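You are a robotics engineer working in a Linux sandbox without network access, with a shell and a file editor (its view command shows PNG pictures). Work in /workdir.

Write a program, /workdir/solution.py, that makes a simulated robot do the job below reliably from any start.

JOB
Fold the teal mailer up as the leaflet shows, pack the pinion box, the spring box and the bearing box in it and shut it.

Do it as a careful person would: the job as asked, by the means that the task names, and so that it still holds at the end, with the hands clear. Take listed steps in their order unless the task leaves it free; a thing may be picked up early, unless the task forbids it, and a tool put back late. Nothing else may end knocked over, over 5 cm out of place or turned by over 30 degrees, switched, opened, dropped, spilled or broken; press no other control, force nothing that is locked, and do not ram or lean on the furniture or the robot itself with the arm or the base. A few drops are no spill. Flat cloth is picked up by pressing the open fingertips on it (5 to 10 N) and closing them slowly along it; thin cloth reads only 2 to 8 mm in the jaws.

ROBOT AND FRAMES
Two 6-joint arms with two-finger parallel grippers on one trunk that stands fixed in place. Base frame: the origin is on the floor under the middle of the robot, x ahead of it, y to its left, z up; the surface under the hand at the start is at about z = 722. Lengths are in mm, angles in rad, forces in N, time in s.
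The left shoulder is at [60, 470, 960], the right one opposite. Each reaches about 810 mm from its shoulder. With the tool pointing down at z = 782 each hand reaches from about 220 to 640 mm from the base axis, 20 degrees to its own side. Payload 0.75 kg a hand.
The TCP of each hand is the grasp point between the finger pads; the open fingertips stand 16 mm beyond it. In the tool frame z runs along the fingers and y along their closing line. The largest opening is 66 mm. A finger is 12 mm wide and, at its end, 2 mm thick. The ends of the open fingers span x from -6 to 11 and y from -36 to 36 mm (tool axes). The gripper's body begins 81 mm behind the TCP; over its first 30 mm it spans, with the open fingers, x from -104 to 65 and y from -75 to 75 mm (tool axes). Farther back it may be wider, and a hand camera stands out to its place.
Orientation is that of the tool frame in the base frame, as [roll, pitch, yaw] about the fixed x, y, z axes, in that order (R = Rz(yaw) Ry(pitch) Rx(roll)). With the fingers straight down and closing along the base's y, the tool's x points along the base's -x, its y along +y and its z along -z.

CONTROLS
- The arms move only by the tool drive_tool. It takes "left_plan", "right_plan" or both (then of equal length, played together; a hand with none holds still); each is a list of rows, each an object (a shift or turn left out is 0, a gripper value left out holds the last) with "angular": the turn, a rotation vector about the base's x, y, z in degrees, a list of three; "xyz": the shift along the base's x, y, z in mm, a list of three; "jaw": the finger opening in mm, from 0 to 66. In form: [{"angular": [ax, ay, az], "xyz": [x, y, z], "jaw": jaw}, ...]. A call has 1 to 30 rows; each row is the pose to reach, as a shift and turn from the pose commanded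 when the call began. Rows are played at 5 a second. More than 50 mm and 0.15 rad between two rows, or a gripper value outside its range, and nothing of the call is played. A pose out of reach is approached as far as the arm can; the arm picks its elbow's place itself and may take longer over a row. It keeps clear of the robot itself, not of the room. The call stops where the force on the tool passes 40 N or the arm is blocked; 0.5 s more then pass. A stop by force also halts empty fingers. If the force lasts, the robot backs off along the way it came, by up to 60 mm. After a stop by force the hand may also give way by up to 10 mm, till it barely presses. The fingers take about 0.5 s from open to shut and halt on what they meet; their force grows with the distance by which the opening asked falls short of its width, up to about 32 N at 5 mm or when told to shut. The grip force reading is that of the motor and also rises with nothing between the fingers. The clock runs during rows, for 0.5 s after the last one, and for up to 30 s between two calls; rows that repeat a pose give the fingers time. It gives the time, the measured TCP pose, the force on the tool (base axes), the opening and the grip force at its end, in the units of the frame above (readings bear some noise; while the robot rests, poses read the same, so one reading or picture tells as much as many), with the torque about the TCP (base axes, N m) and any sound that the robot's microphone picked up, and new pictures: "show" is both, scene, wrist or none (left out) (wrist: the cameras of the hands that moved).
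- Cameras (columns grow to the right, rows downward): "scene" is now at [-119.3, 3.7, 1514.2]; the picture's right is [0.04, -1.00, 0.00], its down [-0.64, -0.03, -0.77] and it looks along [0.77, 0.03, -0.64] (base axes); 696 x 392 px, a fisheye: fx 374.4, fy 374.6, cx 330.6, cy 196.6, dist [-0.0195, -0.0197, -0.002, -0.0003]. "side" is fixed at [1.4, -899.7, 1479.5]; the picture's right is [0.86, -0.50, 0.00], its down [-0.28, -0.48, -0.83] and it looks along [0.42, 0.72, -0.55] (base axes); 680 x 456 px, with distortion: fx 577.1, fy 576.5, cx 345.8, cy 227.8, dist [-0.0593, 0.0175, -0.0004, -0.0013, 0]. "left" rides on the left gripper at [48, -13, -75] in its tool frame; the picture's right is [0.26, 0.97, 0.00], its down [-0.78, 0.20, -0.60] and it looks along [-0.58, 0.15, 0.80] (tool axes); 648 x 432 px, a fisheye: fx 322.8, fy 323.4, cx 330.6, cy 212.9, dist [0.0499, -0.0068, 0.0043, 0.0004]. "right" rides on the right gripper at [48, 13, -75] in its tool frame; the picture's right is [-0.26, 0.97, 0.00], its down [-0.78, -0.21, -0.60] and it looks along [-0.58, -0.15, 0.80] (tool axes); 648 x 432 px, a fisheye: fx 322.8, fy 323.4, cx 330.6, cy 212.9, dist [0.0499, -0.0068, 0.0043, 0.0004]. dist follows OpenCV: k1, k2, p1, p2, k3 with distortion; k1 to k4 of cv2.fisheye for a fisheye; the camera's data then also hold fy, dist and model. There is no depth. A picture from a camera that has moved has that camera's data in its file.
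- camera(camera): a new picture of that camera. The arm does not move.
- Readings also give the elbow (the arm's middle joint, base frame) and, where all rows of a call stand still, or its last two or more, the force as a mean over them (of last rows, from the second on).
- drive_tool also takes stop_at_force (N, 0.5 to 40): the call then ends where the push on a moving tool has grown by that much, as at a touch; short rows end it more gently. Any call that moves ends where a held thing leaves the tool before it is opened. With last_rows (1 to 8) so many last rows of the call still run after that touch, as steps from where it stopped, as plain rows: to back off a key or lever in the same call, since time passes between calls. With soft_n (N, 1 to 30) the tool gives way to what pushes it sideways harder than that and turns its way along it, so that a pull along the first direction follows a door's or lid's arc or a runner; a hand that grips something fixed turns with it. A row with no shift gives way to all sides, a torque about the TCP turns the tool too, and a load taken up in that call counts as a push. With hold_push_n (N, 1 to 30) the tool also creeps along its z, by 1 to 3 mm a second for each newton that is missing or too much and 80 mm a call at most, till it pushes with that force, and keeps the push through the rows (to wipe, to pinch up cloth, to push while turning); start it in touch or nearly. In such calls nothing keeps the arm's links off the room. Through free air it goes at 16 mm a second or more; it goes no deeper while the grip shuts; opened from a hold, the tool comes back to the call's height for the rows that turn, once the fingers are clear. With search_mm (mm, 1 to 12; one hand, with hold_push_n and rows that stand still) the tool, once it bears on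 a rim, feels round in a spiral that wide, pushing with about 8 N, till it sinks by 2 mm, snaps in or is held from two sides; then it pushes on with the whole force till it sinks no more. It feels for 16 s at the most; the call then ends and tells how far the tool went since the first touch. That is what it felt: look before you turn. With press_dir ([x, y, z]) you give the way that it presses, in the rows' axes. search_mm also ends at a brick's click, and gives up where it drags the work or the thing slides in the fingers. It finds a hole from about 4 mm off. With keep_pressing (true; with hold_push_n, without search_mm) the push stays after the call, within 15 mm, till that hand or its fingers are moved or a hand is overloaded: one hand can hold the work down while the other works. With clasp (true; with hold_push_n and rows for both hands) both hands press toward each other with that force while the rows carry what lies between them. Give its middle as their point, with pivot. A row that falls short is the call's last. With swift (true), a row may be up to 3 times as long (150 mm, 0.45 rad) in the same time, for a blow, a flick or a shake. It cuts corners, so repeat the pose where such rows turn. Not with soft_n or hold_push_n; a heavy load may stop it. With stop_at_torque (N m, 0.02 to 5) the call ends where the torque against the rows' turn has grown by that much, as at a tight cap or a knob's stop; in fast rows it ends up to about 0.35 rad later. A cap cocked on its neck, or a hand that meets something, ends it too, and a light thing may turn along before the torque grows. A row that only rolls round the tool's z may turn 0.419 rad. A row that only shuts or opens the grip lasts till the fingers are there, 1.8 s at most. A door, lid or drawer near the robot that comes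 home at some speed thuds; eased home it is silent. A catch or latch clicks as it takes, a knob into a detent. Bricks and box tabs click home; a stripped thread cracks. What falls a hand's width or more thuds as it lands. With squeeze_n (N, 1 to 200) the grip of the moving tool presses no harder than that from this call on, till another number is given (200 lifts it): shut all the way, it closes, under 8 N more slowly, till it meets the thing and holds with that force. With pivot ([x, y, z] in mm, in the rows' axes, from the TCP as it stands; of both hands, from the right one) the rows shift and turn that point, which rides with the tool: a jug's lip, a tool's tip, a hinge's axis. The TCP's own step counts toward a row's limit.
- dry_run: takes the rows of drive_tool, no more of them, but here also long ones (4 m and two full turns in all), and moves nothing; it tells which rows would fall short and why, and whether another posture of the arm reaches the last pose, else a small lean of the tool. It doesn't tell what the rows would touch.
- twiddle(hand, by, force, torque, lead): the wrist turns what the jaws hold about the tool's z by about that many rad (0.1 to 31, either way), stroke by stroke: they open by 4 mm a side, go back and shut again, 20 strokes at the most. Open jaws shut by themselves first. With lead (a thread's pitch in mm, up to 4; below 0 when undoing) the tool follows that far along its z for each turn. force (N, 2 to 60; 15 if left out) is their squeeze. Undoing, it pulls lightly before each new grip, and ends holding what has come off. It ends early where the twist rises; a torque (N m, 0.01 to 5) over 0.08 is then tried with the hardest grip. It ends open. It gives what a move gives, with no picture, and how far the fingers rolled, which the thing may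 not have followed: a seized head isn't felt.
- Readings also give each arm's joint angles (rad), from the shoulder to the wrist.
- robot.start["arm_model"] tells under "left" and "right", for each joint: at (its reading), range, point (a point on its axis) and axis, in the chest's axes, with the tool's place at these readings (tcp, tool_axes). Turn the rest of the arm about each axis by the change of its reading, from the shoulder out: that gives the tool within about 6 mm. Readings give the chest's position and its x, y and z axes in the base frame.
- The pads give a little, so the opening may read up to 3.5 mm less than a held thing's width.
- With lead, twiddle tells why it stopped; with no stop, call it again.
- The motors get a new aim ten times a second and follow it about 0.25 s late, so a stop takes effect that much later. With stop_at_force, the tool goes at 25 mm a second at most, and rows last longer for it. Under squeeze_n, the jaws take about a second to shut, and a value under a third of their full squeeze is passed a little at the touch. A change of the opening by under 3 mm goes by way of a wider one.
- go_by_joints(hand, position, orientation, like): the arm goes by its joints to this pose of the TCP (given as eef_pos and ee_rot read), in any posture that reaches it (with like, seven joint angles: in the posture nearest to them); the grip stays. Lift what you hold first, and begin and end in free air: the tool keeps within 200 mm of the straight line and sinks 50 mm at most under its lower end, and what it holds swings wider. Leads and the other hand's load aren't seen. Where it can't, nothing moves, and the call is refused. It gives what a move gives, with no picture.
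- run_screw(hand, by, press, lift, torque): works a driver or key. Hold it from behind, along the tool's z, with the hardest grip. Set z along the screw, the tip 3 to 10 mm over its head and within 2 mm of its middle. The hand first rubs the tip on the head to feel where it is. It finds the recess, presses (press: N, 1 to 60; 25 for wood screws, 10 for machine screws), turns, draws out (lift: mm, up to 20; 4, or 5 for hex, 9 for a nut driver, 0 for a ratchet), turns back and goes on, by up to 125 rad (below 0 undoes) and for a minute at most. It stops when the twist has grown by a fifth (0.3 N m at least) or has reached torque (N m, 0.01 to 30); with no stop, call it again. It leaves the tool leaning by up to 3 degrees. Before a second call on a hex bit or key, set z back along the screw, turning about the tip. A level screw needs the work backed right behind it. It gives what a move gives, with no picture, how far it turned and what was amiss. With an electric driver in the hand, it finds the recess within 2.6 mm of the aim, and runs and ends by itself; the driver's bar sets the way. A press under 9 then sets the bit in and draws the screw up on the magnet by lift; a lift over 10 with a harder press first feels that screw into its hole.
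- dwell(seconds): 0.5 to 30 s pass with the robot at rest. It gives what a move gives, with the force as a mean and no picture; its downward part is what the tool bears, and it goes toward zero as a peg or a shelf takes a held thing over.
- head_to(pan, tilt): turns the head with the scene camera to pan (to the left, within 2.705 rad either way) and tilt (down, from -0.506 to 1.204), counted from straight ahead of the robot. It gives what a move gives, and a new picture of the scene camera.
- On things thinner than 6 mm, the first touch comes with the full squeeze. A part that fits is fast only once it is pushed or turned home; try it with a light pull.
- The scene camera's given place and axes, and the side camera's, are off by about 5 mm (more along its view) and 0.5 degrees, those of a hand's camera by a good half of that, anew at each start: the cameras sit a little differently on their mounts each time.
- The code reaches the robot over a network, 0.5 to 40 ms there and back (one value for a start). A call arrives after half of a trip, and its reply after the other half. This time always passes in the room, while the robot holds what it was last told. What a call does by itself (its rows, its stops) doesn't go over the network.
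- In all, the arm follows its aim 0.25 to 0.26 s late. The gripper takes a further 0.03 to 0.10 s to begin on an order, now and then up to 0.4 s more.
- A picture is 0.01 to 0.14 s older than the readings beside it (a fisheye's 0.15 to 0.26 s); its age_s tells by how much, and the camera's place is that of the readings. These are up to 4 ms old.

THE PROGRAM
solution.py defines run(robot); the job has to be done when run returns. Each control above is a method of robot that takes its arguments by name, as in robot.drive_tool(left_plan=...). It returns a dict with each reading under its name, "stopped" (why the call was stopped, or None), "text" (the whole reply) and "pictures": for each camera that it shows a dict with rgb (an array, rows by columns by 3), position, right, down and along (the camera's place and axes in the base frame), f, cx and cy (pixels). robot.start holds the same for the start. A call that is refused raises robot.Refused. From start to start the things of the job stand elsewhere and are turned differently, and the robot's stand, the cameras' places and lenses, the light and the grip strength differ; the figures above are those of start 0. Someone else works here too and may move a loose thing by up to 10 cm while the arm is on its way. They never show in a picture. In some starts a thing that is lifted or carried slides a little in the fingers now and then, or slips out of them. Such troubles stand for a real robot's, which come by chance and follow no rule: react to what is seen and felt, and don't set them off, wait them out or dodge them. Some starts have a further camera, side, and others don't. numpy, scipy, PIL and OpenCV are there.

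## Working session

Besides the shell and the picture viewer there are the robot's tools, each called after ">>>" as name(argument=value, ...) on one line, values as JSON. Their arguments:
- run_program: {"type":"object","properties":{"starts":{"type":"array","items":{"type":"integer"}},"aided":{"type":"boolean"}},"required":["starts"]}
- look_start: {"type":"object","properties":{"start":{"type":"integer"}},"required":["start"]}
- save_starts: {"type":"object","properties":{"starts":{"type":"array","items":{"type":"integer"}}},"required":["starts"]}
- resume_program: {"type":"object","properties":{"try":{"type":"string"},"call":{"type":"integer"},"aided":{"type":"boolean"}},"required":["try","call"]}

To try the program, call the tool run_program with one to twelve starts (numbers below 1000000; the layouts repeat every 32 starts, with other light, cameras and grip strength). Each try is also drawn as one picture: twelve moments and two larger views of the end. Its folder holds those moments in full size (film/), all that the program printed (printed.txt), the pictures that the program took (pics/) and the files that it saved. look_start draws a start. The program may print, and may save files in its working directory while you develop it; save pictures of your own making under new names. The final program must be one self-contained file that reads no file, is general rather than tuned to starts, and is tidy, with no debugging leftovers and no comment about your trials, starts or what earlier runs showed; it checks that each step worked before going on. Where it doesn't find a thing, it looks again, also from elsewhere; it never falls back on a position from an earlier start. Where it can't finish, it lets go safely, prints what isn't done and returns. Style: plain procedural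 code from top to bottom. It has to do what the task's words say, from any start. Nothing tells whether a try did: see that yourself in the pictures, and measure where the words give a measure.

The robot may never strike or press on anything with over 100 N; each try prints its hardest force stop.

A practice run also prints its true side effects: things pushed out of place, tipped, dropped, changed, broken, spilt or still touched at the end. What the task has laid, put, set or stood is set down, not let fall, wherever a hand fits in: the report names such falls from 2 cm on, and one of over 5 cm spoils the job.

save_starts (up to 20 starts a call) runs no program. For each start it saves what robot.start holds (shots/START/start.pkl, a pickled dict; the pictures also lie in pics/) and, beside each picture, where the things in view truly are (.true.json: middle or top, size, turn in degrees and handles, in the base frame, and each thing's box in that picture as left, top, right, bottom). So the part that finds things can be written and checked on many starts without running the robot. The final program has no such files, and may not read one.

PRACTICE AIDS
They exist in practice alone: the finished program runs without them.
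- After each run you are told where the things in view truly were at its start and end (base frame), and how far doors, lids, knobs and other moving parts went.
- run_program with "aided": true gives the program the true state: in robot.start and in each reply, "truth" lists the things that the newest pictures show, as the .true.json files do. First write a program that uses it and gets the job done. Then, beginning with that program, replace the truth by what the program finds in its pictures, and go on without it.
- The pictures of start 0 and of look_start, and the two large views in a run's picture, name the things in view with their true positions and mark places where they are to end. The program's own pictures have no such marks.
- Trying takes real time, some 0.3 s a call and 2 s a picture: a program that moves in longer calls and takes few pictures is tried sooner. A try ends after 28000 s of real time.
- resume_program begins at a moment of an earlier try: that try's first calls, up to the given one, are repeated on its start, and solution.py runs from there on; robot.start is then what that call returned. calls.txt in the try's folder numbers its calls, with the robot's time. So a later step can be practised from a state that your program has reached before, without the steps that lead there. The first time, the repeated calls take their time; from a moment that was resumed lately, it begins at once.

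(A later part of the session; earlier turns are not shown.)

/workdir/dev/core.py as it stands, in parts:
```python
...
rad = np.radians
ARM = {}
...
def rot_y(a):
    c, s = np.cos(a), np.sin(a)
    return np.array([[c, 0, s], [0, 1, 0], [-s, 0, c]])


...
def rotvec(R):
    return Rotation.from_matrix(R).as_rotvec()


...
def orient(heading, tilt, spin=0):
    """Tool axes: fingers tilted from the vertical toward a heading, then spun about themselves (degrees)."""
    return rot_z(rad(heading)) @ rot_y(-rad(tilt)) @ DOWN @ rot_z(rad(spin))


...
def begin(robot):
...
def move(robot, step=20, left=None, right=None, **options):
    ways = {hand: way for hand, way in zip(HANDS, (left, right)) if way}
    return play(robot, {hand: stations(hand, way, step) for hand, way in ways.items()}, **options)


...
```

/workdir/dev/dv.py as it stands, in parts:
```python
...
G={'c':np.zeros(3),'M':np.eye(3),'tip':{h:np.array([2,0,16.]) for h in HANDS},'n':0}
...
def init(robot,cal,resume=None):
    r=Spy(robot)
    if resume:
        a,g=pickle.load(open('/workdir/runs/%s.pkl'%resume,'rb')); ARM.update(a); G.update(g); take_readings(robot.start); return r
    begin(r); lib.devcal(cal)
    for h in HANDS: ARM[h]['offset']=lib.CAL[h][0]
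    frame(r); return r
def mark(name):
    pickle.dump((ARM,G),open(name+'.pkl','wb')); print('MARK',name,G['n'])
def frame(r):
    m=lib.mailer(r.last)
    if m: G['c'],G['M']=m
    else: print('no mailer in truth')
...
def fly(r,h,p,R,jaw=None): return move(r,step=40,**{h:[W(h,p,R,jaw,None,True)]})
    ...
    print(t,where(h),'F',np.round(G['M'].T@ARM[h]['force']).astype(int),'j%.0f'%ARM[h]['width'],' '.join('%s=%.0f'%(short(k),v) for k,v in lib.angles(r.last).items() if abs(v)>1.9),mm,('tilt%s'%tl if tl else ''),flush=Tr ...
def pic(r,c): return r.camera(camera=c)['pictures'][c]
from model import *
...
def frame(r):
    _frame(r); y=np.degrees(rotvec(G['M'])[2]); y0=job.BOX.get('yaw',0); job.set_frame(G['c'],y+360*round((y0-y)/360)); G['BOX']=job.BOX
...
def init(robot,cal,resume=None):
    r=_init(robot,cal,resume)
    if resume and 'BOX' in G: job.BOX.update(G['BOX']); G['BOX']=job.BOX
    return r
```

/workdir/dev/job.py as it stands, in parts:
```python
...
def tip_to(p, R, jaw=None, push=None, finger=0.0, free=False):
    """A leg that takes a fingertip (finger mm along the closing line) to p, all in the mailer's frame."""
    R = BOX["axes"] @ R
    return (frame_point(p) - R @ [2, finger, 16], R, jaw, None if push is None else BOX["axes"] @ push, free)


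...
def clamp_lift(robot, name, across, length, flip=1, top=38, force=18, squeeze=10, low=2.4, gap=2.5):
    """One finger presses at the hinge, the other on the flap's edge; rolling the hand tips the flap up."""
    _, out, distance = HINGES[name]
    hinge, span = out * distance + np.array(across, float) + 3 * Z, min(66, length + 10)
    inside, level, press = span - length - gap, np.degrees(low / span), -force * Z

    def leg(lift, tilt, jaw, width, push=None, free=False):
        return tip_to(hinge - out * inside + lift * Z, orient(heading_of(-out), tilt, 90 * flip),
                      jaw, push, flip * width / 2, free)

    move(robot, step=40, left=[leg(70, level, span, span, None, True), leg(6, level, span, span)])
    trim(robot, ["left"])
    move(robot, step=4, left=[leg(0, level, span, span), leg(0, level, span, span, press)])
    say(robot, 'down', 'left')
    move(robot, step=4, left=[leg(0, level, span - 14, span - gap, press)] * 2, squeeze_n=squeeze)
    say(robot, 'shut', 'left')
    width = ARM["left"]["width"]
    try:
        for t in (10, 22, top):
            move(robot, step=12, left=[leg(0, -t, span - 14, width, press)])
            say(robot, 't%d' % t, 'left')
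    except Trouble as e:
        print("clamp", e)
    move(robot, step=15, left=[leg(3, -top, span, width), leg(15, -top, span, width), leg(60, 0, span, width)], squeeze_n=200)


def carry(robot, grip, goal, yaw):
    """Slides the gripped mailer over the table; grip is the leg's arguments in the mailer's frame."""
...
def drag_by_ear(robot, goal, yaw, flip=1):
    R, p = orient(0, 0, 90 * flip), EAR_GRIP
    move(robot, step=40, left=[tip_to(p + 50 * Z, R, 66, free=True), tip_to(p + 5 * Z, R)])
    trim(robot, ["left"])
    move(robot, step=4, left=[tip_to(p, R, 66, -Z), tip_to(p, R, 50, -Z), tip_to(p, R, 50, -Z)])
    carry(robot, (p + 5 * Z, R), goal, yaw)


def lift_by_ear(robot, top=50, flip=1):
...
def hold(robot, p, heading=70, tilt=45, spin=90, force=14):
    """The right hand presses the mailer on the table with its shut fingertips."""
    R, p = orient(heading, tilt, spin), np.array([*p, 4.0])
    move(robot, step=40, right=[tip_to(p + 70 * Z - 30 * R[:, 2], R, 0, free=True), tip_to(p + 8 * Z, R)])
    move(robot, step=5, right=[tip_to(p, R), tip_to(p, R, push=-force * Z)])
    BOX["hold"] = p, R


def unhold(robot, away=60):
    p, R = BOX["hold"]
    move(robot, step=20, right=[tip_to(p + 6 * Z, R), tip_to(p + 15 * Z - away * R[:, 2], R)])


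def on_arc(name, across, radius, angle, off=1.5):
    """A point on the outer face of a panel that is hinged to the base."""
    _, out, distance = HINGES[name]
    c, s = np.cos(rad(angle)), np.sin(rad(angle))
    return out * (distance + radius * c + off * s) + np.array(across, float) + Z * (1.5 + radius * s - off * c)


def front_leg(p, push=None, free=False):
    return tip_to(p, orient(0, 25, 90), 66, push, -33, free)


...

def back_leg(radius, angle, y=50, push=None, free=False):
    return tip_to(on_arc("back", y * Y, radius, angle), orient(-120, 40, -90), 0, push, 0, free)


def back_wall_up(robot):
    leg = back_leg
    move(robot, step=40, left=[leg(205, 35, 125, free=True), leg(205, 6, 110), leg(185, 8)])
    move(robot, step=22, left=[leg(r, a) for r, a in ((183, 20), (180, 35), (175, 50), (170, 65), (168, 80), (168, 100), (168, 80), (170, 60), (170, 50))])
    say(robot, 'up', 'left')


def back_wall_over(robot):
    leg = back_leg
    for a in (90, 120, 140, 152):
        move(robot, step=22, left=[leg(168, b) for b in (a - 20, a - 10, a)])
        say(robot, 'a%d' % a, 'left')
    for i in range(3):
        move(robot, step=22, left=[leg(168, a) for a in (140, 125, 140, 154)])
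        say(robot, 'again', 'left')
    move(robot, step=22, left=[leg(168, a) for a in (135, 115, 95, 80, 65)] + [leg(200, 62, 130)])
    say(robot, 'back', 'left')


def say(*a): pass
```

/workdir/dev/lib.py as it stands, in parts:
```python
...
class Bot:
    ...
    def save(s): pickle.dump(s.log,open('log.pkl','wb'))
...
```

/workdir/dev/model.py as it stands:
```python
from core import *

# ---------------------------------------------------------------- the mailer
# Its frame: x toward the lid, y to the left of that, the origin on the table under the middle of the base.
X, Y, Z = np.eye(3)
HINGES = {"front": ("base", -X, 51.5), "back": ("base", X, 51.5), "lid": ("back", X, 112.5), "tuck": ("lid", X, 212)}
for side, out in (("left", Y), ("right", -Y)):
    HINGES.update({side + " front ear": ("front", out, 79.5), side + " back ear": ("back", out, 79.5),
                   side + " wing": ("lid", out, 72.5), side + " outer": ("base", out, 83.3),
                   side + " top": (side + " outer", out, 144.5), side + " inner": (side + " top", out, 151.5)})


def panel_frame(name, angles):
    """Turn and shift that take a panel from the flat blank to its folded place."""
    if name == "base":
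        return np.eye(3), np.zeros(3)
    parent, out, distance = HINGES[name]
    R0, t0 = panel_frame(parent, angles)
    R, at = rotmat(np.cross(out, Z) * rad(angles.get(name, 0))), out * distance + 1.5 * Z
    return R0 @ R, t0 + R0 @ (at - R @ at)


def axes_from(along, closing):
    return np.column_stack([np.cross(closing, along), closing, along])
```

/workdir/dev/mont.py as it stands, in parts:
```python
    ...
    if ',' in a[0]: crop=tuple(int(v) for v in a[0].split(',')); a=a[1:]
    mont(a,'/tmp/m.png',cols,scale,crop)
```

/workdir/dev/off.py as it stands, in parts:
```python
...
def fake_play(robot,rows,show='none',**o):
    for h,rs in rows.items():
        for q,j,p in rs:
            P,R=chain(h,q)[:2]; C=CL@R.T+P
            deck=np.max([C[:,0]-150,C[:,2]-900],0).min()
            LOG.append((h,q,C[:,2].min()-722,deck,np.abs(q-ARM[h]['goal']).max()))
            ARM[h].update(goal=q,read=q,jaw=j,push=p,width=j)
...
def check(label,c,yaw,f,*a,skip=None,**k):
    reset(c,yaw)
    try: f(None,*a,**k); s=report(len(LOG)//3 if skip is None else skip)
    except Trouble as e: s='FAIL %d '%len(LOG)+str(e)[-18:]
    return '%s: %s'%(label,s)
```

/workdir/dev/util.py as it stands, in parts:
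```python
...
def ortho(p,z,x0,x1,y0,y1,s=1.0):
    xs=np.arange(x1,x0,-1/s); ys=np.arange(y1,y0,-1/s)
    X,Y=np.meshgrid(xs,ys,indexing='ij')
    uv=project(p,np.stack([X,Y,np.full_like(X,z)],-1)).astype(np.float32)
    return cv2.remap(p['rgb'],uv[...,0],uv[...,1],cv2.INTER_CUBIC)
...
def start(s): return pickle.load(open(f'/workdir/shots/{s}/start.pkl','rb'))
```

```bash
cd /workdir; python3 - <<'E'
import sys; sys.path.insert(0,'dev')
from util import *
ims=[]
for s in range(32):
    p=start(s)['pictures']['scene']; p={k:(np.array(v) if isinstance(v,list) else v) for k,v in p.items()}
    im=ortho(p,722,180,860,-250,600,0.3).copy()
    for x in (400,600,700): cv2.line(im,(0,int((860-x)*.3)),(999,int((860-x)*.3)),(255,0,0) if x==600 else (0,0,255),1)
    for y in (0,200,400): cv2.line(im,(int((600-y)*.3),0),(int((600-y)*.3),999),(0,0,255),1)
    cv2.putText(im,str(s),(3,14),0,0.5,(255,255,0),1); ims.append(im)
ims+=[ims[0]*0]*4
Image.fromarray(np.vstack([np.hstack(ims[i:i+6]) for i in range(0,36,6)])).save('/tmp/m.png')
E
```

```text
(no output)
```

View /tmp/m.png

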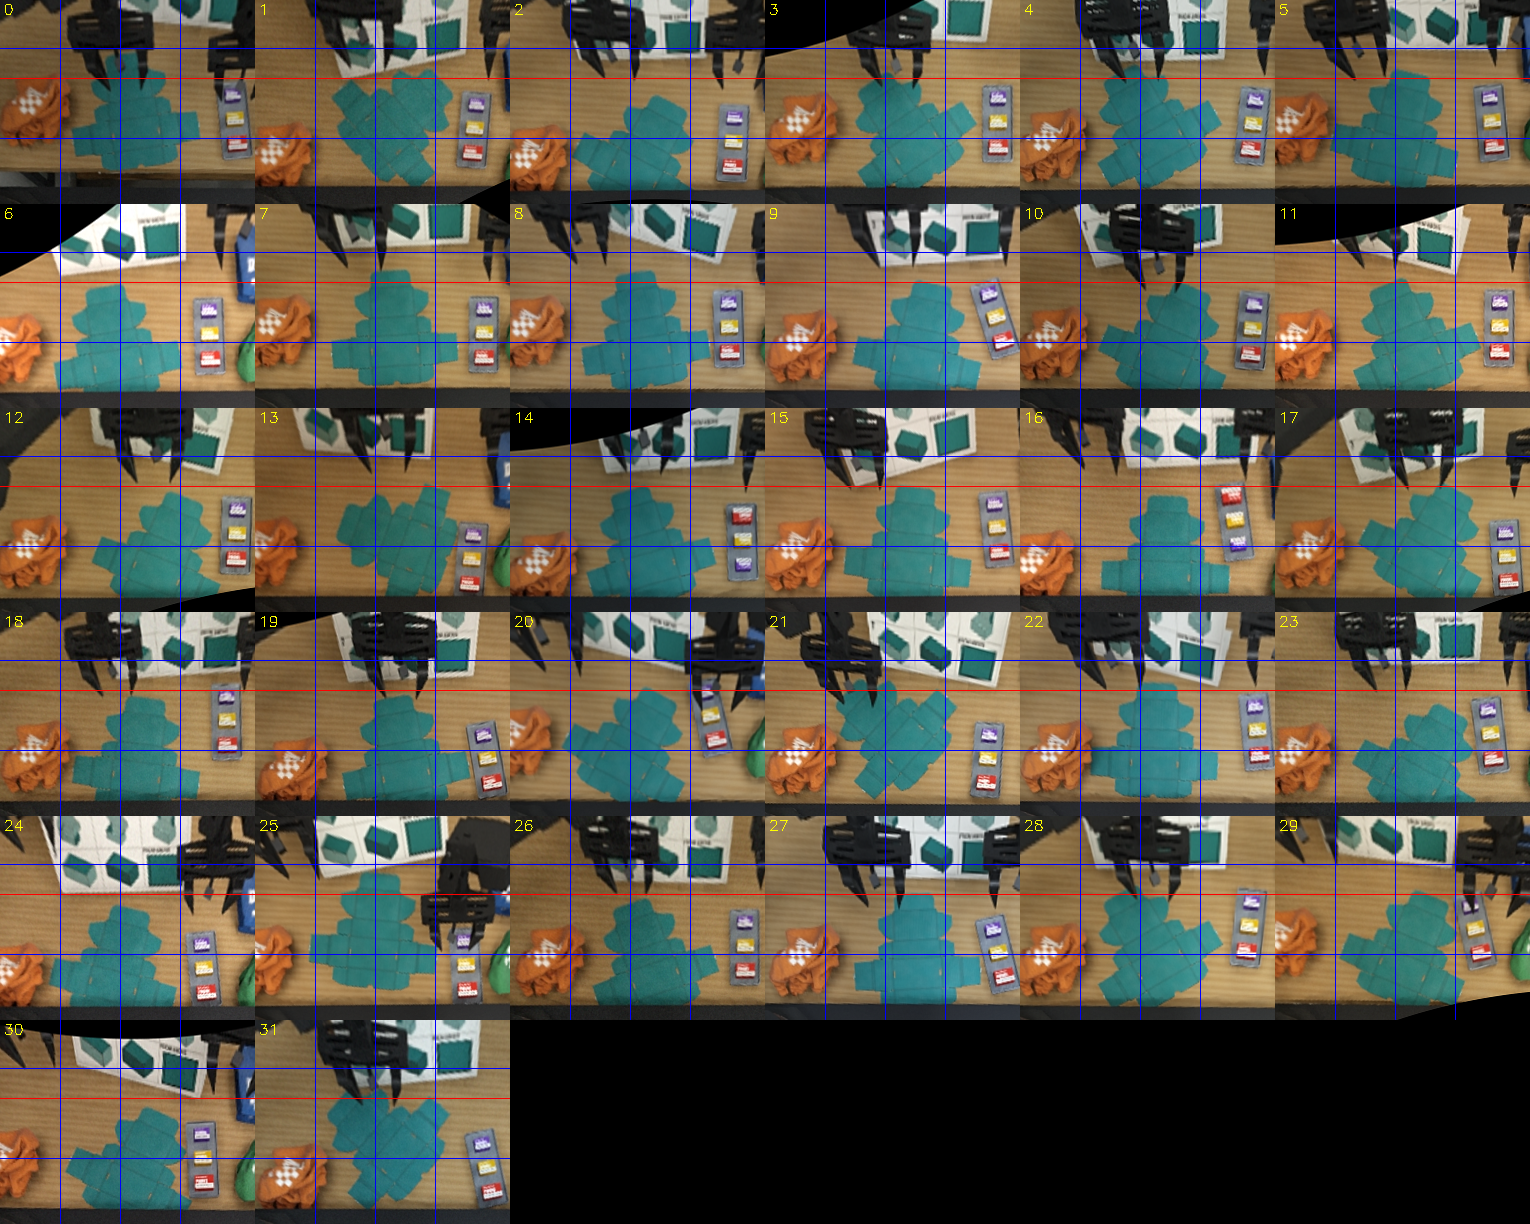

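```bash
cd /workdir
python3 - <<'E'
s=open('dev/job.py').read()
a=s.index('def front_leg'); b=s.index('def back_leg')
s=s[:a]+'''FRONT_FLIP = -1


def front_leg(angle, push=None, back=0.0, lift=0.0, free=False):
    """The near finger's pad at the front wall's upper edge; past the upright, its tip on the wall."""
    jaw, tilt = np.interp(angle, [60, 140], [66, 38]), np.interp(angle, [15, 90], [3, 20])
    p = on_arc("front", 45 * Y, 61, angle)
    if angle < 70:
        p = p + (rot_y(-rad(tilt)) @ Z) * -min(14, p[2] - 2.5)
    else:
        p = on_arc("front", 45 * Y, 47, angle)
    return tip_to(p - back * X + lift * Z, orient(0, tilt, 90 * FRONT_FLIP), jaw, push, -FRONT_FLIP * jaw / 2, free)


def front_wall_up(robot):
    leg = front_leg
    move(robot, step=40, left=[leg(10, None, 4, 50, True), leg(10, None, 4, 4)])
    move(robot, step=8, left=[leg(10, None, 4)] + [leg(a) for a in (12, 17, 24, 32, 45, 60, 75, 95)])
    say(robot, 'up', 'left')
    move(robot, step=15, left=[leg(a) for a in (75, 60, 40)] + [leg(35, None, 6), leg(35, None, 6, 90)])
    say(robot, 'back', 'left')


def front_wall_over(robot):
    leg = front_leg
    move(robot, step=40, left=[leg(30, None, 6, 90, True), leg(30, None, 6)])
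    move(robot, step=12, left=[leg(a) for a in (40, 60, 75, 100, 120, 135, 143)] + [leg(143, [2, 0, -3])])
    say(robot, 'over', 'left')
    for i in range(3):
        move(robot, step=12, left=[leg(a) for a in (128, 115, 130, 143)] + [leg(143, [2, 0, -3])])
        say(robot, 'again', 'left')
    move(robot, step=15, left=[leg(a) for a in (120, 95, 75, 60)] + [leg(60, None, 5, 70)])
    say(robot, 'back', 'left')


'''+s[b:]
s=s.replace("orient(-120, 40, -90), 0, push","orient(-105, 40, BACK_SPIN), 0, push").replace("def back_leg","BACK_SPIN = -90\n\n\ndef back_leg")
s=s.replace("left=[leg(3, -top, span, width), leg(15","left=[leg(0.5, -top, span - 14, width), leg(2, -top, span, width), leg(15")
open('dev/job.py','w').write(s)
E
cat > /tmp/t.py <<'E'
import sys; sys.path.insert(0,'/workdir/dev')
from off import *
from job import *
for c,y in (((325,100),0),((325,215),0),((375,100),0),((375,215),0),((375,100),8)):
    def op(r):
        drag_by_ear(r,c,y,1); lift_by_ear(r,50,1)
    print(c,y,check('ear',c,y,op), check('hold',c,y,hold,(0,-72),78,45,90,skip=-3))
    for f in (1,-1):
        job.FRONT_FLIP=f
        print('  ',f,check('clamp',c,y,clamp_lift,'front',[0,45,0],61,f),check('fup',c,y,front_wall_up),check('fover',c,y,front_wall_over))
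    for sp in (90,-90):
        job.BACK_SPIN=sp; print('  ',sp,check('bup',c,y,back_wall_up,skip=8))
E
python3 /tmp/t.py
```

```text
(325, 100) 0 ear: lim0.55 q5 0.41 tab29 deck33 dq0.40 hold: lim0.43 q5 0.31 tab17 deck95 dq0.02
   1 clamp: lim0.43 q5 0.58 tab47 deck14 dq0.18 fup: lim0.70 q5 0.57 tab93 deck11 dq0.11 fover: lim0.73 q5 0.57 tab100 deck18 dq0.11
   -1 clamp: lim0.36 q5 0.57 tab47 deck14 dq0.19 fup: FAIL 18 h [284. 147. 793.] fover: FAIL 19 h [284. 147. 793.]
   90 bup: lim0.10 q5 0.93 tab45 deck100 dq0.13
   -90 bup: lim0.08 q5 0.94 tab45 deck149 dq0.14
(325, 215) 0 ear: lim0.58 q5 0.22 tab29 deck33 dq0.70 hold: lim0.20 q5 0.22 tab17 deck95 dq0.02
   1 clamp: lim0.57 q5 0.36 tab47 deck14 dq0.24 fup: lim0.67 q5 0.35 tab93 deck11 dq0.16 fover: lim0.69 q5 0.35 tab100 deck18 dq0.16
   -1 clamp: lim0.53 q5 0.35 tab47 deck14 dq0.24 fup: FAIL 17 h [290. 262. 794.] fover: FAIL 18 h [292. 262. 793.]
   90 bup: lim0.15 q5 1.08 tab45 deck100 dq0.11
   -90 bup: lim0.14 q5 1.08 tab45 deck149 dq0.12
(375, 100) 0 ear: lim0.45 q5 0.41 tab29 deck83 dq0.40 hold: lim0.37 q5 0.33 tab17 deck145 dq0.02
   1 clamp: lim0.34 q5 0.63 tab47 deck64 dq0.15 fup: lim0.64 q5 0.62 tab93 deck61 dq0.10 fover: lim0.67 q5 0.58 tab100 deck68 dq0.10
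   -1 clamp: lim0.34 q5 0.62 tab47 deck64 dq0.15 fup: lim0.09 q5 0.61 tab93 deck61 dq0.11 fover: lim0.09 q5 0.57 tab100 deck68 dq0.10
   90 bup: FAIL 0 h [620. 225. 788.]
   -90 bup: FAIL 0 h [623. 224. 788.]
(375, 215) 0 ear: lim0.58 q5 0.22 tab29 deck83 dq0.76 hold: lim0.13 q5 0.33 tab17 deck145 dq0.01
   1 clamp: lim0.49 q5 0.43 tab47 deck64 dq0.18 fup: lim0.80 q5 0.40 tab93 deck61 dq0.15 fover: lim0.81 q5 0.36 tab100 deck68 dq0.15
   -1 clamp: lim0.50 q5 0.42 tab47 deck64 dq0.18 fup: lim0.13 q5 0.40 tab93 deck61 dq0.15 fover: lim0.13 q5 0.36 tab100 deck68 dq0.15
   90 bup: FAIL 0 h [620. 340. 788.]
   -90 bup: FAIL 0 h [623. 339. 788.]
(375, 100) 8 ear: lim0.50 q5 0.48 tab29 deck71 dq0.33 hold: lim0.33 q5 0.46 tab17 deck168 dq0.01
   1 clamp: lim0.36 q5 0.66 tab47 deck56 dq0.17 fup: lim0.63 q5 0.65 tab93 deck54 dq0.09 fover: lim0.66 q5 0.65 tab100 deck61 dq0.09
   -1 clamp: lim0.30 q5 0.65 tab47 deck56 dq0.17 fup: FAIL 18 h [328. 141. 793.] fover: FAIL 19 h [328. 141. 793.]
   90 bup: lim0.06 q5 0.89 tab45 deck132 dq0.14
   -90 bup: lim0.05 q5 0.90 tab45 deck186 dq0.15
```

```bash
cd /workdir; python3 - <<'E'
s=open('dev/job.py').read()
s=s.replace("FRONT_FLIP = -1","FRONT_FLIP = 1").replace('"front", 45 * Y','"front", 58 * Y')
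s=s.replace("[leg(205, 35, 125, free=True), leg(205, 6, 110), leg(185, 8)]","[leg(190, 35, 105, free=True), leg(190, 7, 100), leg(180, 8)]").replace("((183, 20), (180, 35), (175, 50)","((178, 20), (175, 35), (172, 50)")
s=s.replace("""        for t in (10, 22, top):
            move(robot, step=12, left=[leg(0, -t, span - 14, width, press)])
            say(robot, 't%d' % t, 'left')
""","""        move(robot, step=12, left=[leg(0, -t, span - 14, width, press) for t in np.linspace(0, top, 5)[1:]])
        say(robot, 'rolled', 'left')
""").replace("    say(robot, 'down', 'left')\n","").replace("    say(robot, 'shut', 'left')\n","")
open('dev/job.py','w').write(s)
E
cat > solution.py <<'E'
import sys; sys.path.insert(0,'/workdir/dev')
from dv import *
from job import *
from dv import say
def run(robot):
    r=init(robot,7); h='left'
    fly(r,'right',[0,-330,200],orient(70,20,0)); r.head_to(pan=0.2,tilt=0.95); frame(r)
    clamp_lift(r,'left back ear',[77,0,0],49.5); say(r,'ear',h); frame(r)
    drag_by_ear(r,(340,125),0); say(r,'dragged',h)
    hold(r,(0,-72),78,45,90); say(r,'hold')
    lift_by_ear(r); frame(r)
    clamp_lift(r,'front',[0,58,0],61); say(r,'front',h); frame(r); mark('a')
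    front_wall_up(r); frame(r)
    back_wall_up(r); unhold(r); frame(r); hold(r,(0,-175),78,45,90); mark('b')
    back_wall_over(r); pic(r,'side'); frame(r); mark('c')
    move(r,step=40,left=[tip_to([0,200,260],orient(-60,20,0),66,free=True)])
    front_wall_over(r); pic(r,'side'); mark('d')
E
```

```text
(no output)
```

>>> run_program(starts=[7], aided=true)

```text
start 7: the program crashed; ended at 46 s after 23 calls; force stops 0; side effects: mailer is still touched; picture: runs/024_start7/film.png
truly, at the start (base frame, mm): teal mailer middle [361.0, 133.0, 723.0], turned -87.0 degrees; pinion box middle [329.0, -163.0, 734.0], turned -90.0 degrees; teal mailer inside top [365.0, 134.0, 725.0], turned -87.0 degrees; spring box middle [409.0, -164.0, 734.0], turned -90.0 degrees; bearing box middle [487.0, -165.0, 734.0], turned -90.0 degrees; order tray middle [409.0, -164.0, 728.0], turned -90.0 degrees; teal mailer right inner wall middle [372.0, -47.0, 723.0], turned to -0.0 degrees (shut 90.0, open 0.0); green club t-shirt middle [417.0, -344.0, 748.0], its own corners (two of the hem, then the upper outer ends) [[523.0, -395.0, 724.0], [429.0, -300.0, 724.0], [426.0, -331.0, 728.0], [461.0, -433.0, 723.0]], the middle of its top edge [351.0, -328.0, 726.0], 22% lying open; teal mailer right wall top middle [370.0, -14.0, 723.0], turned to -0.0 degrees (shut 90.0, open 0.0); teal mailer right outer wall middle [368.0, 20.0, 723.0], turned to -0.0 degrees (shut 90.0, open 0.0); teal mailer front wall middle [280.0, 129.0, 723.0], turned to 0.0 degrees (shut 90.0, open 0.0); teal mailer right back ear middle [448.0, 36.0, 723.0], turned to 0.0 degrees (shut 90.0, open 0.0); teal mailer right front ear middle [287.0, 27.0, 723.0], turned to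 -0.0 degrees (shut 90.0, open 0.0); teal mailer left front ear middle [275.0, 231.0, 723.0], turned to -0.0 degrees (shut 90.0, open 0.0); teal mailer back wall middle [443.0, 138.0, 723.0], turned to -0.0 degrees (shut 90.0, open 0.0); teal mailer left outer wall middle [355.0, 247.0, 723.0], turned to -0.0 degrees (shut 90.0, open 0.0)
truly, at the end (base frame, mm): teal mailer middle [341.0, 127.0, 723.0], turned -90.0 degrees; pinion box middle [329.0, -163.0, 734.0], turned -90.0 degrees; teal mailer inside top [345.0, 126.0, 725.0], turned -90.0 degrees; spring box middle [409.0, -164.0, 734.0], turned -90.0 degrees; bearing box middle [487.0, -165.0, 734.0], turned -90.0 degrees; teal mailer right outer wall middle [340.0, 13.0, 724.0], turned to 0.7 degrees (shut 90.0, open 0.0); teal mailer left front ear middle [261.0, 229.0, 724.0], turned to 0.0 degrees (shut 90.0, open 0.0); teal mailer front wall middle [260.0, 127.0, 724.0], turned to 0.1 degrees (shut 90.0, open 0.0); teal mailer right wall top middle [340.0, -21.0, 724.0], turned to 0.3 degrees (shut 90.0, open 0.0); teal mailer right front ear middle [260.0, 25.0, 724.0], turned to 1.4 degrees (shut 90.0, open 0.0); teal mailer right back ear middle [420.0, 24.0, 732.0], turned to 1.4 degrees (shut 90.0, open 0.0); teal mailer right inner wall middle [340.0, -54.0, 725.0], turned to 0.1 degrees (shut 90.0, open 0.0); teal mailer left outer wall middle [342.0, 241.0, 724.0], turned to 0.2 degrees (shut 90.0, open 0.0); teal mailer back wall middle [422.0, 126.0, 732.0], turned to 16.5 degrees (shut 90.0, open 0.0); teal mailer left wall top middle [342.0, 274.0, 724.0], turned to -0.2 degrees (shut 90.0, open 0.0); teal mailer left inner wall middle [342.0, 307.0, 724.0], turned to -0.1 degrees (shut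 90.0, open 0.0)
truly, parts that move: teal mailer right inner wall turns from 90 (shut) to 0 (open) degrees: -0 at the start, -0 to 0.1 on the way, 0.1 at the end; teal mailer right wall top turns from 90 (shut) to 0 (open) degrees: -0 at the start, -0 to 0.3 on the way, 0.3 at the end; teal mailer right outer wall turns from 90 (shut) to 0 (open) degrees: -0 at the start, -0 to 2.5 on the way, 0.7 at the end; teal mailer front wall turns from 90 (shut) to 0 (open) degrees: 0 at the start, 0 to 0.1 on the way, 0.1 at the end; teal mailer right back ear turns from 90 (shut) to 0 (open) degrees: 0 at the start, 0 to 1.9 on the way, 1.4 at the end; teal mailer right front ear turns from 90 (shut) to 0 (open) degrees: -0 at the start, -0 to 2 on the way, 1.4 at the end; teal mailer left front ear turns from 90 (shut) to 0 (open) degrees: -0 at the start, -0 to -0 on the way, 0 at the end; teal mailer back wall turns from 90 (shut) to 0 (open) degrees: -0 at the start, -0.1 to 48.9 on the way, 16.5 at the end
rolled [75.3 96.1 18.8] F [-3  5 17] j49 LBE=45 box(0,0,-0) 
ear [ 79.5 101.5  66. ] F [ 8 -6 -4] j59 LBE=18 box(2,-4,-0) 
dragged [ 82.1 100.8   9.1] F [ 8 -5 -6] j54 LBE=16 box(1,0,0) tilt[2]
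hold [ -1.5 -71.    3.7] F [-5 -9 20] j0 LBE=15 ROW=2 RFE=2 box(0,1,0) tilt[2]
lifted [ 69.7 100.9  26.6] F [ 1 -2  3] j54 LBE=16 BW=49 box(0,1,0) 
let go [ 53.8 100.5  80.8] F [ 6 -6 -5] j66 LBE=16 BW=16 box(1,1,0) 
Traceback (most recent call last):
  File "solution.py", line 12, in run
    clamp_lift(r,'front',[0,58,0],61); say(r,'front',h); frame(r); mark('a')
    ~~~~~~~~~~^^^^^^^^^^^^^^^^^^^^^^^
  File "/workdir/dev/job.py", line 32, in clamp_lift
    move(robot, step=4, left=[leg(0, level, span, span), leg(0, level, span, span, press)])
    ~~~~^^^^^^^^^^^^^^^^^^^^^^^^^^^^^^^^^^^^^^^^^^^^^^^^^^^^^^^^^^^^^^^^^^^^^^^^^^^^^^^^^^^
  File "/workdir/dev/core.py", line 191, in move
    return play(robot, {hand: stations(hand, way, step) for hand, way in ways.items()}, **options)
  File "/workdir/dev/core.py", line 185, in play
    raise Trouble(reply["stopped"] or "a pose was out of reach")
core.Trouble: a pose was out of reach
```

```bash
cd /workdir; sed -i 's|raise Trouble(reply\["stopped"\] or "a pose was out of reach")|raise Trouble(reply["stopped"] or [l for l in reply["text"].split("\\n") if "out of reach" in l][0])|' dev/core.py; cat > solution.py <<'E'
import sys; sys.path.insert(0,'/workdir/dev')
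from dv import *
def run(robot):
    print(robot.start['text'][:1500])
E
```

```text
(no output)
```

>>> resume_program(try="024_start7", call=23)

```text
start 7: the program ran to its end; ended at 46 s after 0 calls; force stops 0; side effects: mailer is still touched; picture: runs/025_start7/film.png
truly, at the start (base frame, mm): teal mailer middle [361.0, 133.0, 723.0], turned -87.0 degrees; pinion box middle [329.0, -163.0, 734.0], turned -90.0 degrees; teal mailer inside top [365.0, 134.0, 725.0], turned -87.0 degrees; spring box middle [409.0, -164.0, 734.0], turned -90.0 degrees; bearing box middle [487.0, -165.0, 734.0], turned -90.0 degrees; order tray middle [409.0, -164.0, 728.0], turned -90.0 degrees; teal mailer right inner wall middle [372.0, -47.0, 723.0], turned to -0.0 degrees (shut 90.0, open 0.0); green club t-shirt middle [417.0, -344.0, 748.0], its own corners (two of the hem, then the upper outer ends) [[523.0, -395.0, 724.0], [429.0, -300.0, 724.0], [426.0, -331.0, 728.0], [461.0, -433.0, 723.0]], the middle of its top edge [351.0, -328.0, 726.0], 22% lying open; teal mailer right wall top middle [370.0, -14.0, 723.0], turned to -0.0 degrees (shut 90.0, open 0.0); teal mailer right outer wall middle [368.0, 20.0, 723.0], turned to -0.0 degrees (shut 90.0, open 0.0); teal mailer front wall middle [280.0, 129.0, 723.0], turned to 0.0 degrees (shut 90.0, open 0.0); teal mailer right back ear middle [448.0, 36.0, 723.0], turned to 0.0 degrees (shut 90.0, open 0.0); teal mailer right front ear middle [287.0, 27.0, 723.0], turned to -0.0 degrees (shut 90.0, open 0.0); teal mailer left front ear middle [275.0, 231.0, 723.0], turned to -0.0 degrees (shut 90.0, open 0.0); teal mailer back wall middle [443.0, 138.0, 723.0], turned to -0.0 degrees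 (shut 90.0, open 0.0); teal mailer left outer wall middle [355.0, 247.0, 723.0], turned to -0.0 degrees (shut 90.0, open 0.0)
truly, at the end (base frame, mm): teal mailer middle [341.0, 127.0, 723.0], turned -90.0 degrees; pinion box middle [329.0, -163.0, 734.0], turned -90.0 degrees; teal mailer inside top [345.0, 126.0, 725.0], turned -90.0 degrees; spring box middle [409.0, -164.0, 734.0], turned -90.0 degrees; bearing box middle [487.0, -165.0, 734.0], turned -90.0 degrees; teal mailer right outer wall middle [340.0, 13.0, 724.0], turned to 0.7 degrees (shut 90.0, open 0.0); teal mailer left front ear middle [261.0, 229.0, 724.0], turned to 0.0 degrees (shut 90.0, open 0.0); teal mailer front wall middle [260.0, 127.0, 724.0], turned to 0.1 degrees (shut 90.0, open 0.0); teal mailer right wall top middle [340.0, -21.0, 724.0], turned to 0.3 degrees (shut 90.0, open 0.0); teal mailer right front ear middle [260.0, 25.0, 724.0], turned to 1.4 degrees (shut 90.0, open 0.0); teal mailer right back ear middle [420.0, 24.0, 732.0], turned to 1.4 degrees (shut 90.0, open 0.0); teal mailer right inner wall middle [340.0, -54.0, 725.0], turned to 0.1 degrees (shut 90.0, open 0.0); teal mailer left outer wall middle [342.0, 241.0, 724.0], turned to 0.2 degrees (shut 90.0, open 0.0); teal mailer back wall middle [422.0, 126.0, 732.0], turned to 16.5 degrees (shut 90.0, open 0.0); teal mailer left wall top middle [342.0, 274.0, 724.0], turned to -0.2 degrees (shut 90.0, open 0.0); teal mailer left inner wall middle [342.0, 307.0, 724.0], turned to -0.1 degrees (shut 90.0, open 0.0)
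truly, parts that move: teal mailer right inner wall turns from 90 (shut) to 0 (open) degrees: -0 at the start, -0 to 0.1 on the way, 0.1 at the end; teal mailer right wall top turns from 90 (shut) to 0 (open) degrees: -0 at the start, -0 to 0.3 on the way, 0.3 at the end; teal mailer right outer wall turns from 90 (shut) to 0 (open) degrees: -0 at the start, -0 to 2.5 on the way, 0.7 at the end; teal mailer front wall turns from 90 (shut) to 0 (open) degrees: 0 at the start, 0 to 0.1 on the way, 0.1 at the end; teal mailer right back ear turns from 90 (shut) to 0 (open) degrees: 0 at the start, 0 to 1.9 on the way, 1.4 at the end; teal mailer right front ear turns from 90 (shut) to 0 (open) degrees: -0 at the start, -0 to 2 on the way, 1.4 at the end; teal mailer left front ear turns from 90 (shut) to 0 (open) degrees: -0 at the start, -0 to -0 on the way, 0 at the end; teal mailer back wall turns from 90 (shut) to 0 (open) degrees: -0 at the start, -0.1 to 48.9 on the way, 16.5 at the end
clock: 46.0
left_eef_pos: [257.6, 178.2, 739.7]
left_ee_rot: [3.098, 0.027, 1.63]
left_ft_force: [-0.5, -0.8, 13.8]
left_ft_torque: [0.25, -0.38, -0.01]
left_gripper_width: 65.5
left_grasp_force: 0.1
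left_joint angles: [0.99, 0.483, 0.0, 2.129, -0.052, 0.487, -0.476]
left_elbow: [166.1, 310.1, 1197.9]
left hand out of reach, approached as far as the arm can: row 3 (row 3: the arm would meet the robot's body; short by 6.0 mm and 0.017 rad)
right_eef_pos: [337.4, 44.7, 734.5]
right_ee_rot: [2.354, 0.049, 2.983]
right_ft_force: [-1.8, -2.8, 15.2]
right_ft_torque: [0.22, -0.03, 0.09]
right_gripper_width: 0.0
right_grasp_force: 23.3
right_joint angles: [0.988, 0.857, 0.0, 1.62, 1.885, 0.279, -0.668]
right_elbow: [205.9, -247.8, 1111.1]
left joints allow a turn about the tool's z of: [0.0, 0.0]
chest position: [-0.1, -0.1, 960.2]
chest axes: [[1.0, 0.0, 0.0003], [0.0, 1.0, 0.0001], [-0.0003, -0.0001, 1.0]]
head pan, tilt: [0.199, 0.949]
```

```bash
cd /workdir; cat > solution.py <<'E'
import sys; sys.path.insert(0,'/workdir/dev')
from dv import *
def run(robot):
    begin(robot)
    P0,R0=ARM['left']['command']
    for y in (60,180,300):
      for name,R in (('cx',orient(0,0,90)),('cy',orient(0,0,0)),('cy180',orient(0,0,180)),('t25',orient(0,25,90))):
        for z in (735,790):
            rows=[dict(xyz=(np.array([x,y,z])-P0).tolist(),angular=np.degrees(rotvec(R@R0.T)).tolist(),jaw=66) for x in range(340,190,-10)]
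            t=robot.dry_run(left_plan=rows)['text']
            print(y,name,z,t[:150].replace('\n',' '))
E
```

```text
(no output)
```

>>> resume_program(try="024_start7", call=2)

```text
start 7: the program ran to its end; ended at 5 s after 24 calls; force stops 0; side effects: none; picture: runs/026_start7/film.png
truly, at the start (base frame, mm): teal mailer middle [361.0, 133.0, 723.0], turned -87.0 degrees; pinion box middle [329.0, -163.0, 734.0], turned -90.0 degrees; teal mailer inside top [365.0, 134.0, 725.0], turned -87.0 degrees; spring box middle [409.0, -164.0, 734.0], turned -90.0 degrees; bearing box middle [487.0, -165.0, 734.0], turned -90.0 degrees; order tray middle [409.0, -164.0, 728.0], turned -90.0 degrees; teal mailer right inner wall middle [372.0, -47.0, 723.0], turned to -0.0 degrees (shut 90.0, open 0.0); green club t-shirt middle [417.0, -344.0, 748.0], its own corners (two of the hem, then the upper outer ends) [[523.0, -395.0, 724.0], [429.0, -300.0, 724.0], [426.0, -331.0, 728.0], [461.0, -433.0, 723.0]], the middle of its top edge [351.0, -328.0, 726.0], 22% lying open; teal mailer right wall top middle [370.0, -14.0, 723.0], turned to -0.0 degrees (shut 90.0, open 0.0); teal mailer right outer wall middle [368.0, 20.0, 723.0], turned to -0.0 degrees (shut 90.0, open 0.0); teal mailer front wall middle [280.0, 129.0, 723.0], turned to 0.0 degrees (shut 90.0, open 0.0); teal mailer right back ear middle [448.0, 36.0, 723.0], turned to 0.0 degrees (shut 90.0, open 0.0); teal mailer right front ear middle [287.0, 27.0, 723.0], turned to -0.0 degrees (shut 90.0, open 0.0); teal mailer left front ear middle [275.0, 231.0, 723.0], turned to -0.0 degrees (shut 90.0, open 0.0); teal mailer back wall middle [443.0, 138.0, 723.0], turned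 to -0.0 degrees (shut 90.0, open 0.0); teal mailer left outer wall middle [355.0, 247.0, 723.0], turned to -0.0 degrees (shut 90.0, open 0.0)
truly, at the end (base frame, mm): teal mailer middle [361.0, 133.0, 723.0], turned -87.0 degrees; pinion box middle [329.0, -163.0, 734.0], turned -90.0 degrees; teal mailer inside top [365.0, 134.0, 725.0], turned -87.0 degrees; spring box middle [409.0, -164.0, 734.0], turned -90.0 degrees; bearing box middle [487.0, -165.0, 734.0], turned -90.0 degrees; order tray middle [409.0, -164.0, 728.0], turned -90.0 degrees; green club t-shirt middle [417.0, -344.0, 748.0], its own corners (two of the hem, then the upper outer ends) [[523.0, -395.0, 724.0], [429.0, -300.0, 724.0], [426.0, -331.0, 728.0], [461.0, -433.0, 723.0]], the middle of its top edge [351.0, -328.0, 726.0], 22% lying open; teal mailer right inner wall middle [372.0, -47.0, 723.0], turned to -0.0 degrees (shut 90.0, open 0.0); teal mailer right wall top middle [370.0, -14.0, 723.0], turned to -0.0 degrees (shut 90.0, open 0.0); teal mailer right outer wall middle [368.0, 20.0, 723.0], turned to -0.0 degrees (shut 90.0, open 0.0); teal mailer front wall middle [280.0, 129.0, 723.0], turned to 0.0 degrees (shut 90.0, open 0.0); teal mailer right front ear middle [287.0, 27.0, 723.0], turned to -0.0 degrees (shut 90.0, open 0.0); teal mailer right back ear middle [448.0, 36.0, 723.0], turned to 0.0 degrees (shut 90.0, open 0.0); teal mailer left front ear middle [275.0, 231.0, 723.0], turned to -0.0 degrees (shut 90.0, open 0.0); teal mailer back wall middle [443.0, 138.0, 723.0], turned to -0.0 degrees (shut 90.0, open 0.0); teal mailer left outer wall middle [355.0, 247.0, 723.0], turned to -0.0 degrees (shut 90.0, open 0.0)
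truly, parts that move: teal mailer right inner wall turns from 90 (shut) to 0 (open) degrees: -0 at the start, -0 to -0 on the way, -0 at the end; teal mailer right wall top turns from 90 (shut) to 0 (open) degrees: -0 at the start, -0 to -0 on the way, -0 at the end; teal mailer right outer wall turns from 90 (shut) to 0 (open) degrees: -0 at the start, -0 to -0 on the way, -0 at the end; teal mailer front wall turns from 90 (shut) to 0 (open) degrees: 0 at the start, 0 to 0 on the way, 0 at the end; teal mailer right back ear turns from 90 (shut) to 0 (open) degrees: 0 at the start, 0 to 0 on the way, 0 at the end; teal mailer right front ear turns from 90 (shut) to 0 (open) degrees: -0 at the start, -0 to -0 on the way, -0 at the end; teal mailer left front ear turns from 90 (shut) to 0 (open) degrees: -0 at the start, -0 to -0 on the way, -0 at the end; teal mailer back wall turns from 90 (shut) to 0 (open) degrees: -0 at the start, -0 to -0 on the way, -0 at the end
eft hand would fall short: row 8, 9, 10, 11, 12, 13, 14, 15 (row 8: the arm would meet the robot's body; short by 12.0 mm and 0.0 rad; no clear postu
180 cx 735 left hand would fall short: row 10, 11, 12, 13, 14, 15 (row 10: the arm would meet the robot's body; short by 4.0 mm and 0.0 rad; no clear posture rea
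180 cx 790 left hand would fall short: row 12, 13, 14, 15 (row 12: the arm would meet the robot's body; short by 6.0 mm and 0.0 rad; no clear posture reaches the
180 cy 735 left hand would fall short: row 11, 12, 13, 14, 15 (row 11: the arm would meet the robot's body; short by 4.0 mm and 0.0 rad; no clear posture reaches
180 cy 790 left hand would fall short: row 15 (row 15: the arm would meet the robot's body; short by 5.0 mm and 0.0 rad; no clear posture reaches the last pose f
180 cy180 735 left hand would fall short: row 7, 8, 9, 10, 11, 12, 13, 14, 15 (row 7: the arm would meet the robot's body; short by 4.0 mm and 0.0 rad; no clear pos
180 cy180 790 every row is in reach
180 t25 735 left hand would fall short: row 7, 8, 9, 10, 11, 12, 13, 14, 15 (row 7: the arm would meet the robot's body; short by 8.0 mm and 0.0 rad; no clear pos
180 t25 790 left hand would fall short: row 8, 9, 10, 11, 12, 13, 14, 15 (row 8: the arm would meet the robot's body; short by 12.0 mm and 0.0 rad; no clear postu
300 cx 735 left hand would fall short: row 10, 11, 12, 13, 14, 15 (row 10: the arm would meet the robot's body; short by 4.0 mm and 0.0 rad; no clear posture rea
300 cx 790 left hand would fall short: row 12, 13, 14, 15 (row 12: the arm would meet the robot's body; short by 6.0 mm and 0.0 rad; no clear posture reaches the
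300 cy 735 left hand would fall short: row 11, 12, 13, 14, 15 (row 11: the arm would meet the robot's body; short by 4.0 mm and 0.0 rad; no clear posture reaches
300 cy 790 left hand would fall short: row 15 (row 15: the arm would meet the robot's body; short by 5.0 mm and 0.0 rad; no clear posture reaches the last pose f
300 cy180 735 left hand would fall short: row 7, 8, 9, 10, 11, 12, 13, 14, 15 (row 7: the arm would meet the robot's body; short by 4.0 mm and 0.0 rad; no clear pos
300 cy180 790 every row is in reach
300 t25 735 left hand would fall short: row 7, 8, 9, 10, 11, 12, 13, 14, 15 (row 7: the arm would meet the robot's body; short by 8.0 mm and 0.0 rad; no clear pos
300 t25 790 left hand would fall short: row 8, 9, 10, 11, 12, 13, 14, 15 (row 8: the arm would meet the robot's body; short by 12.0 mm and 0.0 rad; no clear postu
```

```bash
cd /workdir
sed -i 's/C\[:,0\]-150,C\[:,2\]-900/C[:,0]-179,C[:,2]-850/' dev/off.py
python3 - <<'E'
s=open('dev/job.py').read()
a=s.index('def say(')
s=s[:a]+'''def drag_by_tuck(robot, lean, goal, yaw):
    R, p = orient(0, 0, 90), on_arc("back", 35 * Y, 193, lean, 0)
    move(robot, step=40, left=[tip_to(p + [0, 100, 45], R, 66, free=True), tip_to(p + 45 * Z, R), tip_to(p, R)])
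    move(robot, left=[tip_to(p, R, 0)] * 2)
    say(robot, 'tuck held', 'left')
    carry(robot, (p + 4 * Z, R), goal, yaw)
    move(robot, step=20, left=[tip_to(p, R), tip_to(p, R, 50), tip_to(p, R, 66), tip_to(p + 45 * Z, R)])


'''+s[a:]
s=s.replace("[leg(200, 62, 130)]","[leg(200, 62, 110)]")
open('dev/job.py','w').write(s)
E
cat > solution.py <<'E'
import sys; sys.path.insert(0,'/workdir/dev')
from dv import *
from job import *
from dv import say
def run(robot):
    r=init(robot,7); h='left'
    fly(r,'right',[0,-330,200],orient(70,20,0)); r.head_to(pan=0.2,tilt=0.95); frame(r)
    clamp_lift(r,'left back ear',[77,0,0],49.5); say(r,'ear',h); frame(r)
    drag_by_ear(r,(330,130),5); say(r,'dragged',h)
    hold(r,(0,-72),75,45,90); say(r,'hold')
    lift_by_ear(r); frame(r)
    back_wall_up(r); unhold(r); frame(r); hold(r,(0,-175),75,45,90); mark('a')
    back_wall_over(r); unhold(r); pic(r,'side'); frame(r); mark('b')
    drag_by_tuck(r,ang(r,'back wall'),(385,130),-3); say(r,'moved',h); frame(r); mark('c')
    move(r,step=40,left=[tip_to([-40,100,240],orient(0,0,90))])
    hold(r,(0,-72),80,45,90)
    clamp_lift(r,'front',[0,58,0],61,top=35); say(r,'front',h); frame(r); mark('d')
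    front_wall_up(r); unhold(r); frame(r); hold(r,(0,-175),80,45,90)
    front_wall_over(r); pic(r,'side'); frame(r); mark('e')
E
cat >> dev/dv.py <<'E'
LAST={}
def ang(r,name):
    for t in r.last.get('truth',[]):
        if 'now' in t: G.setdefault('ang',{})[t['name'].replace('teal mailer ','')]=t['now']
    return G['ang'].get(name,0)
E
```

```text
(no output)
```

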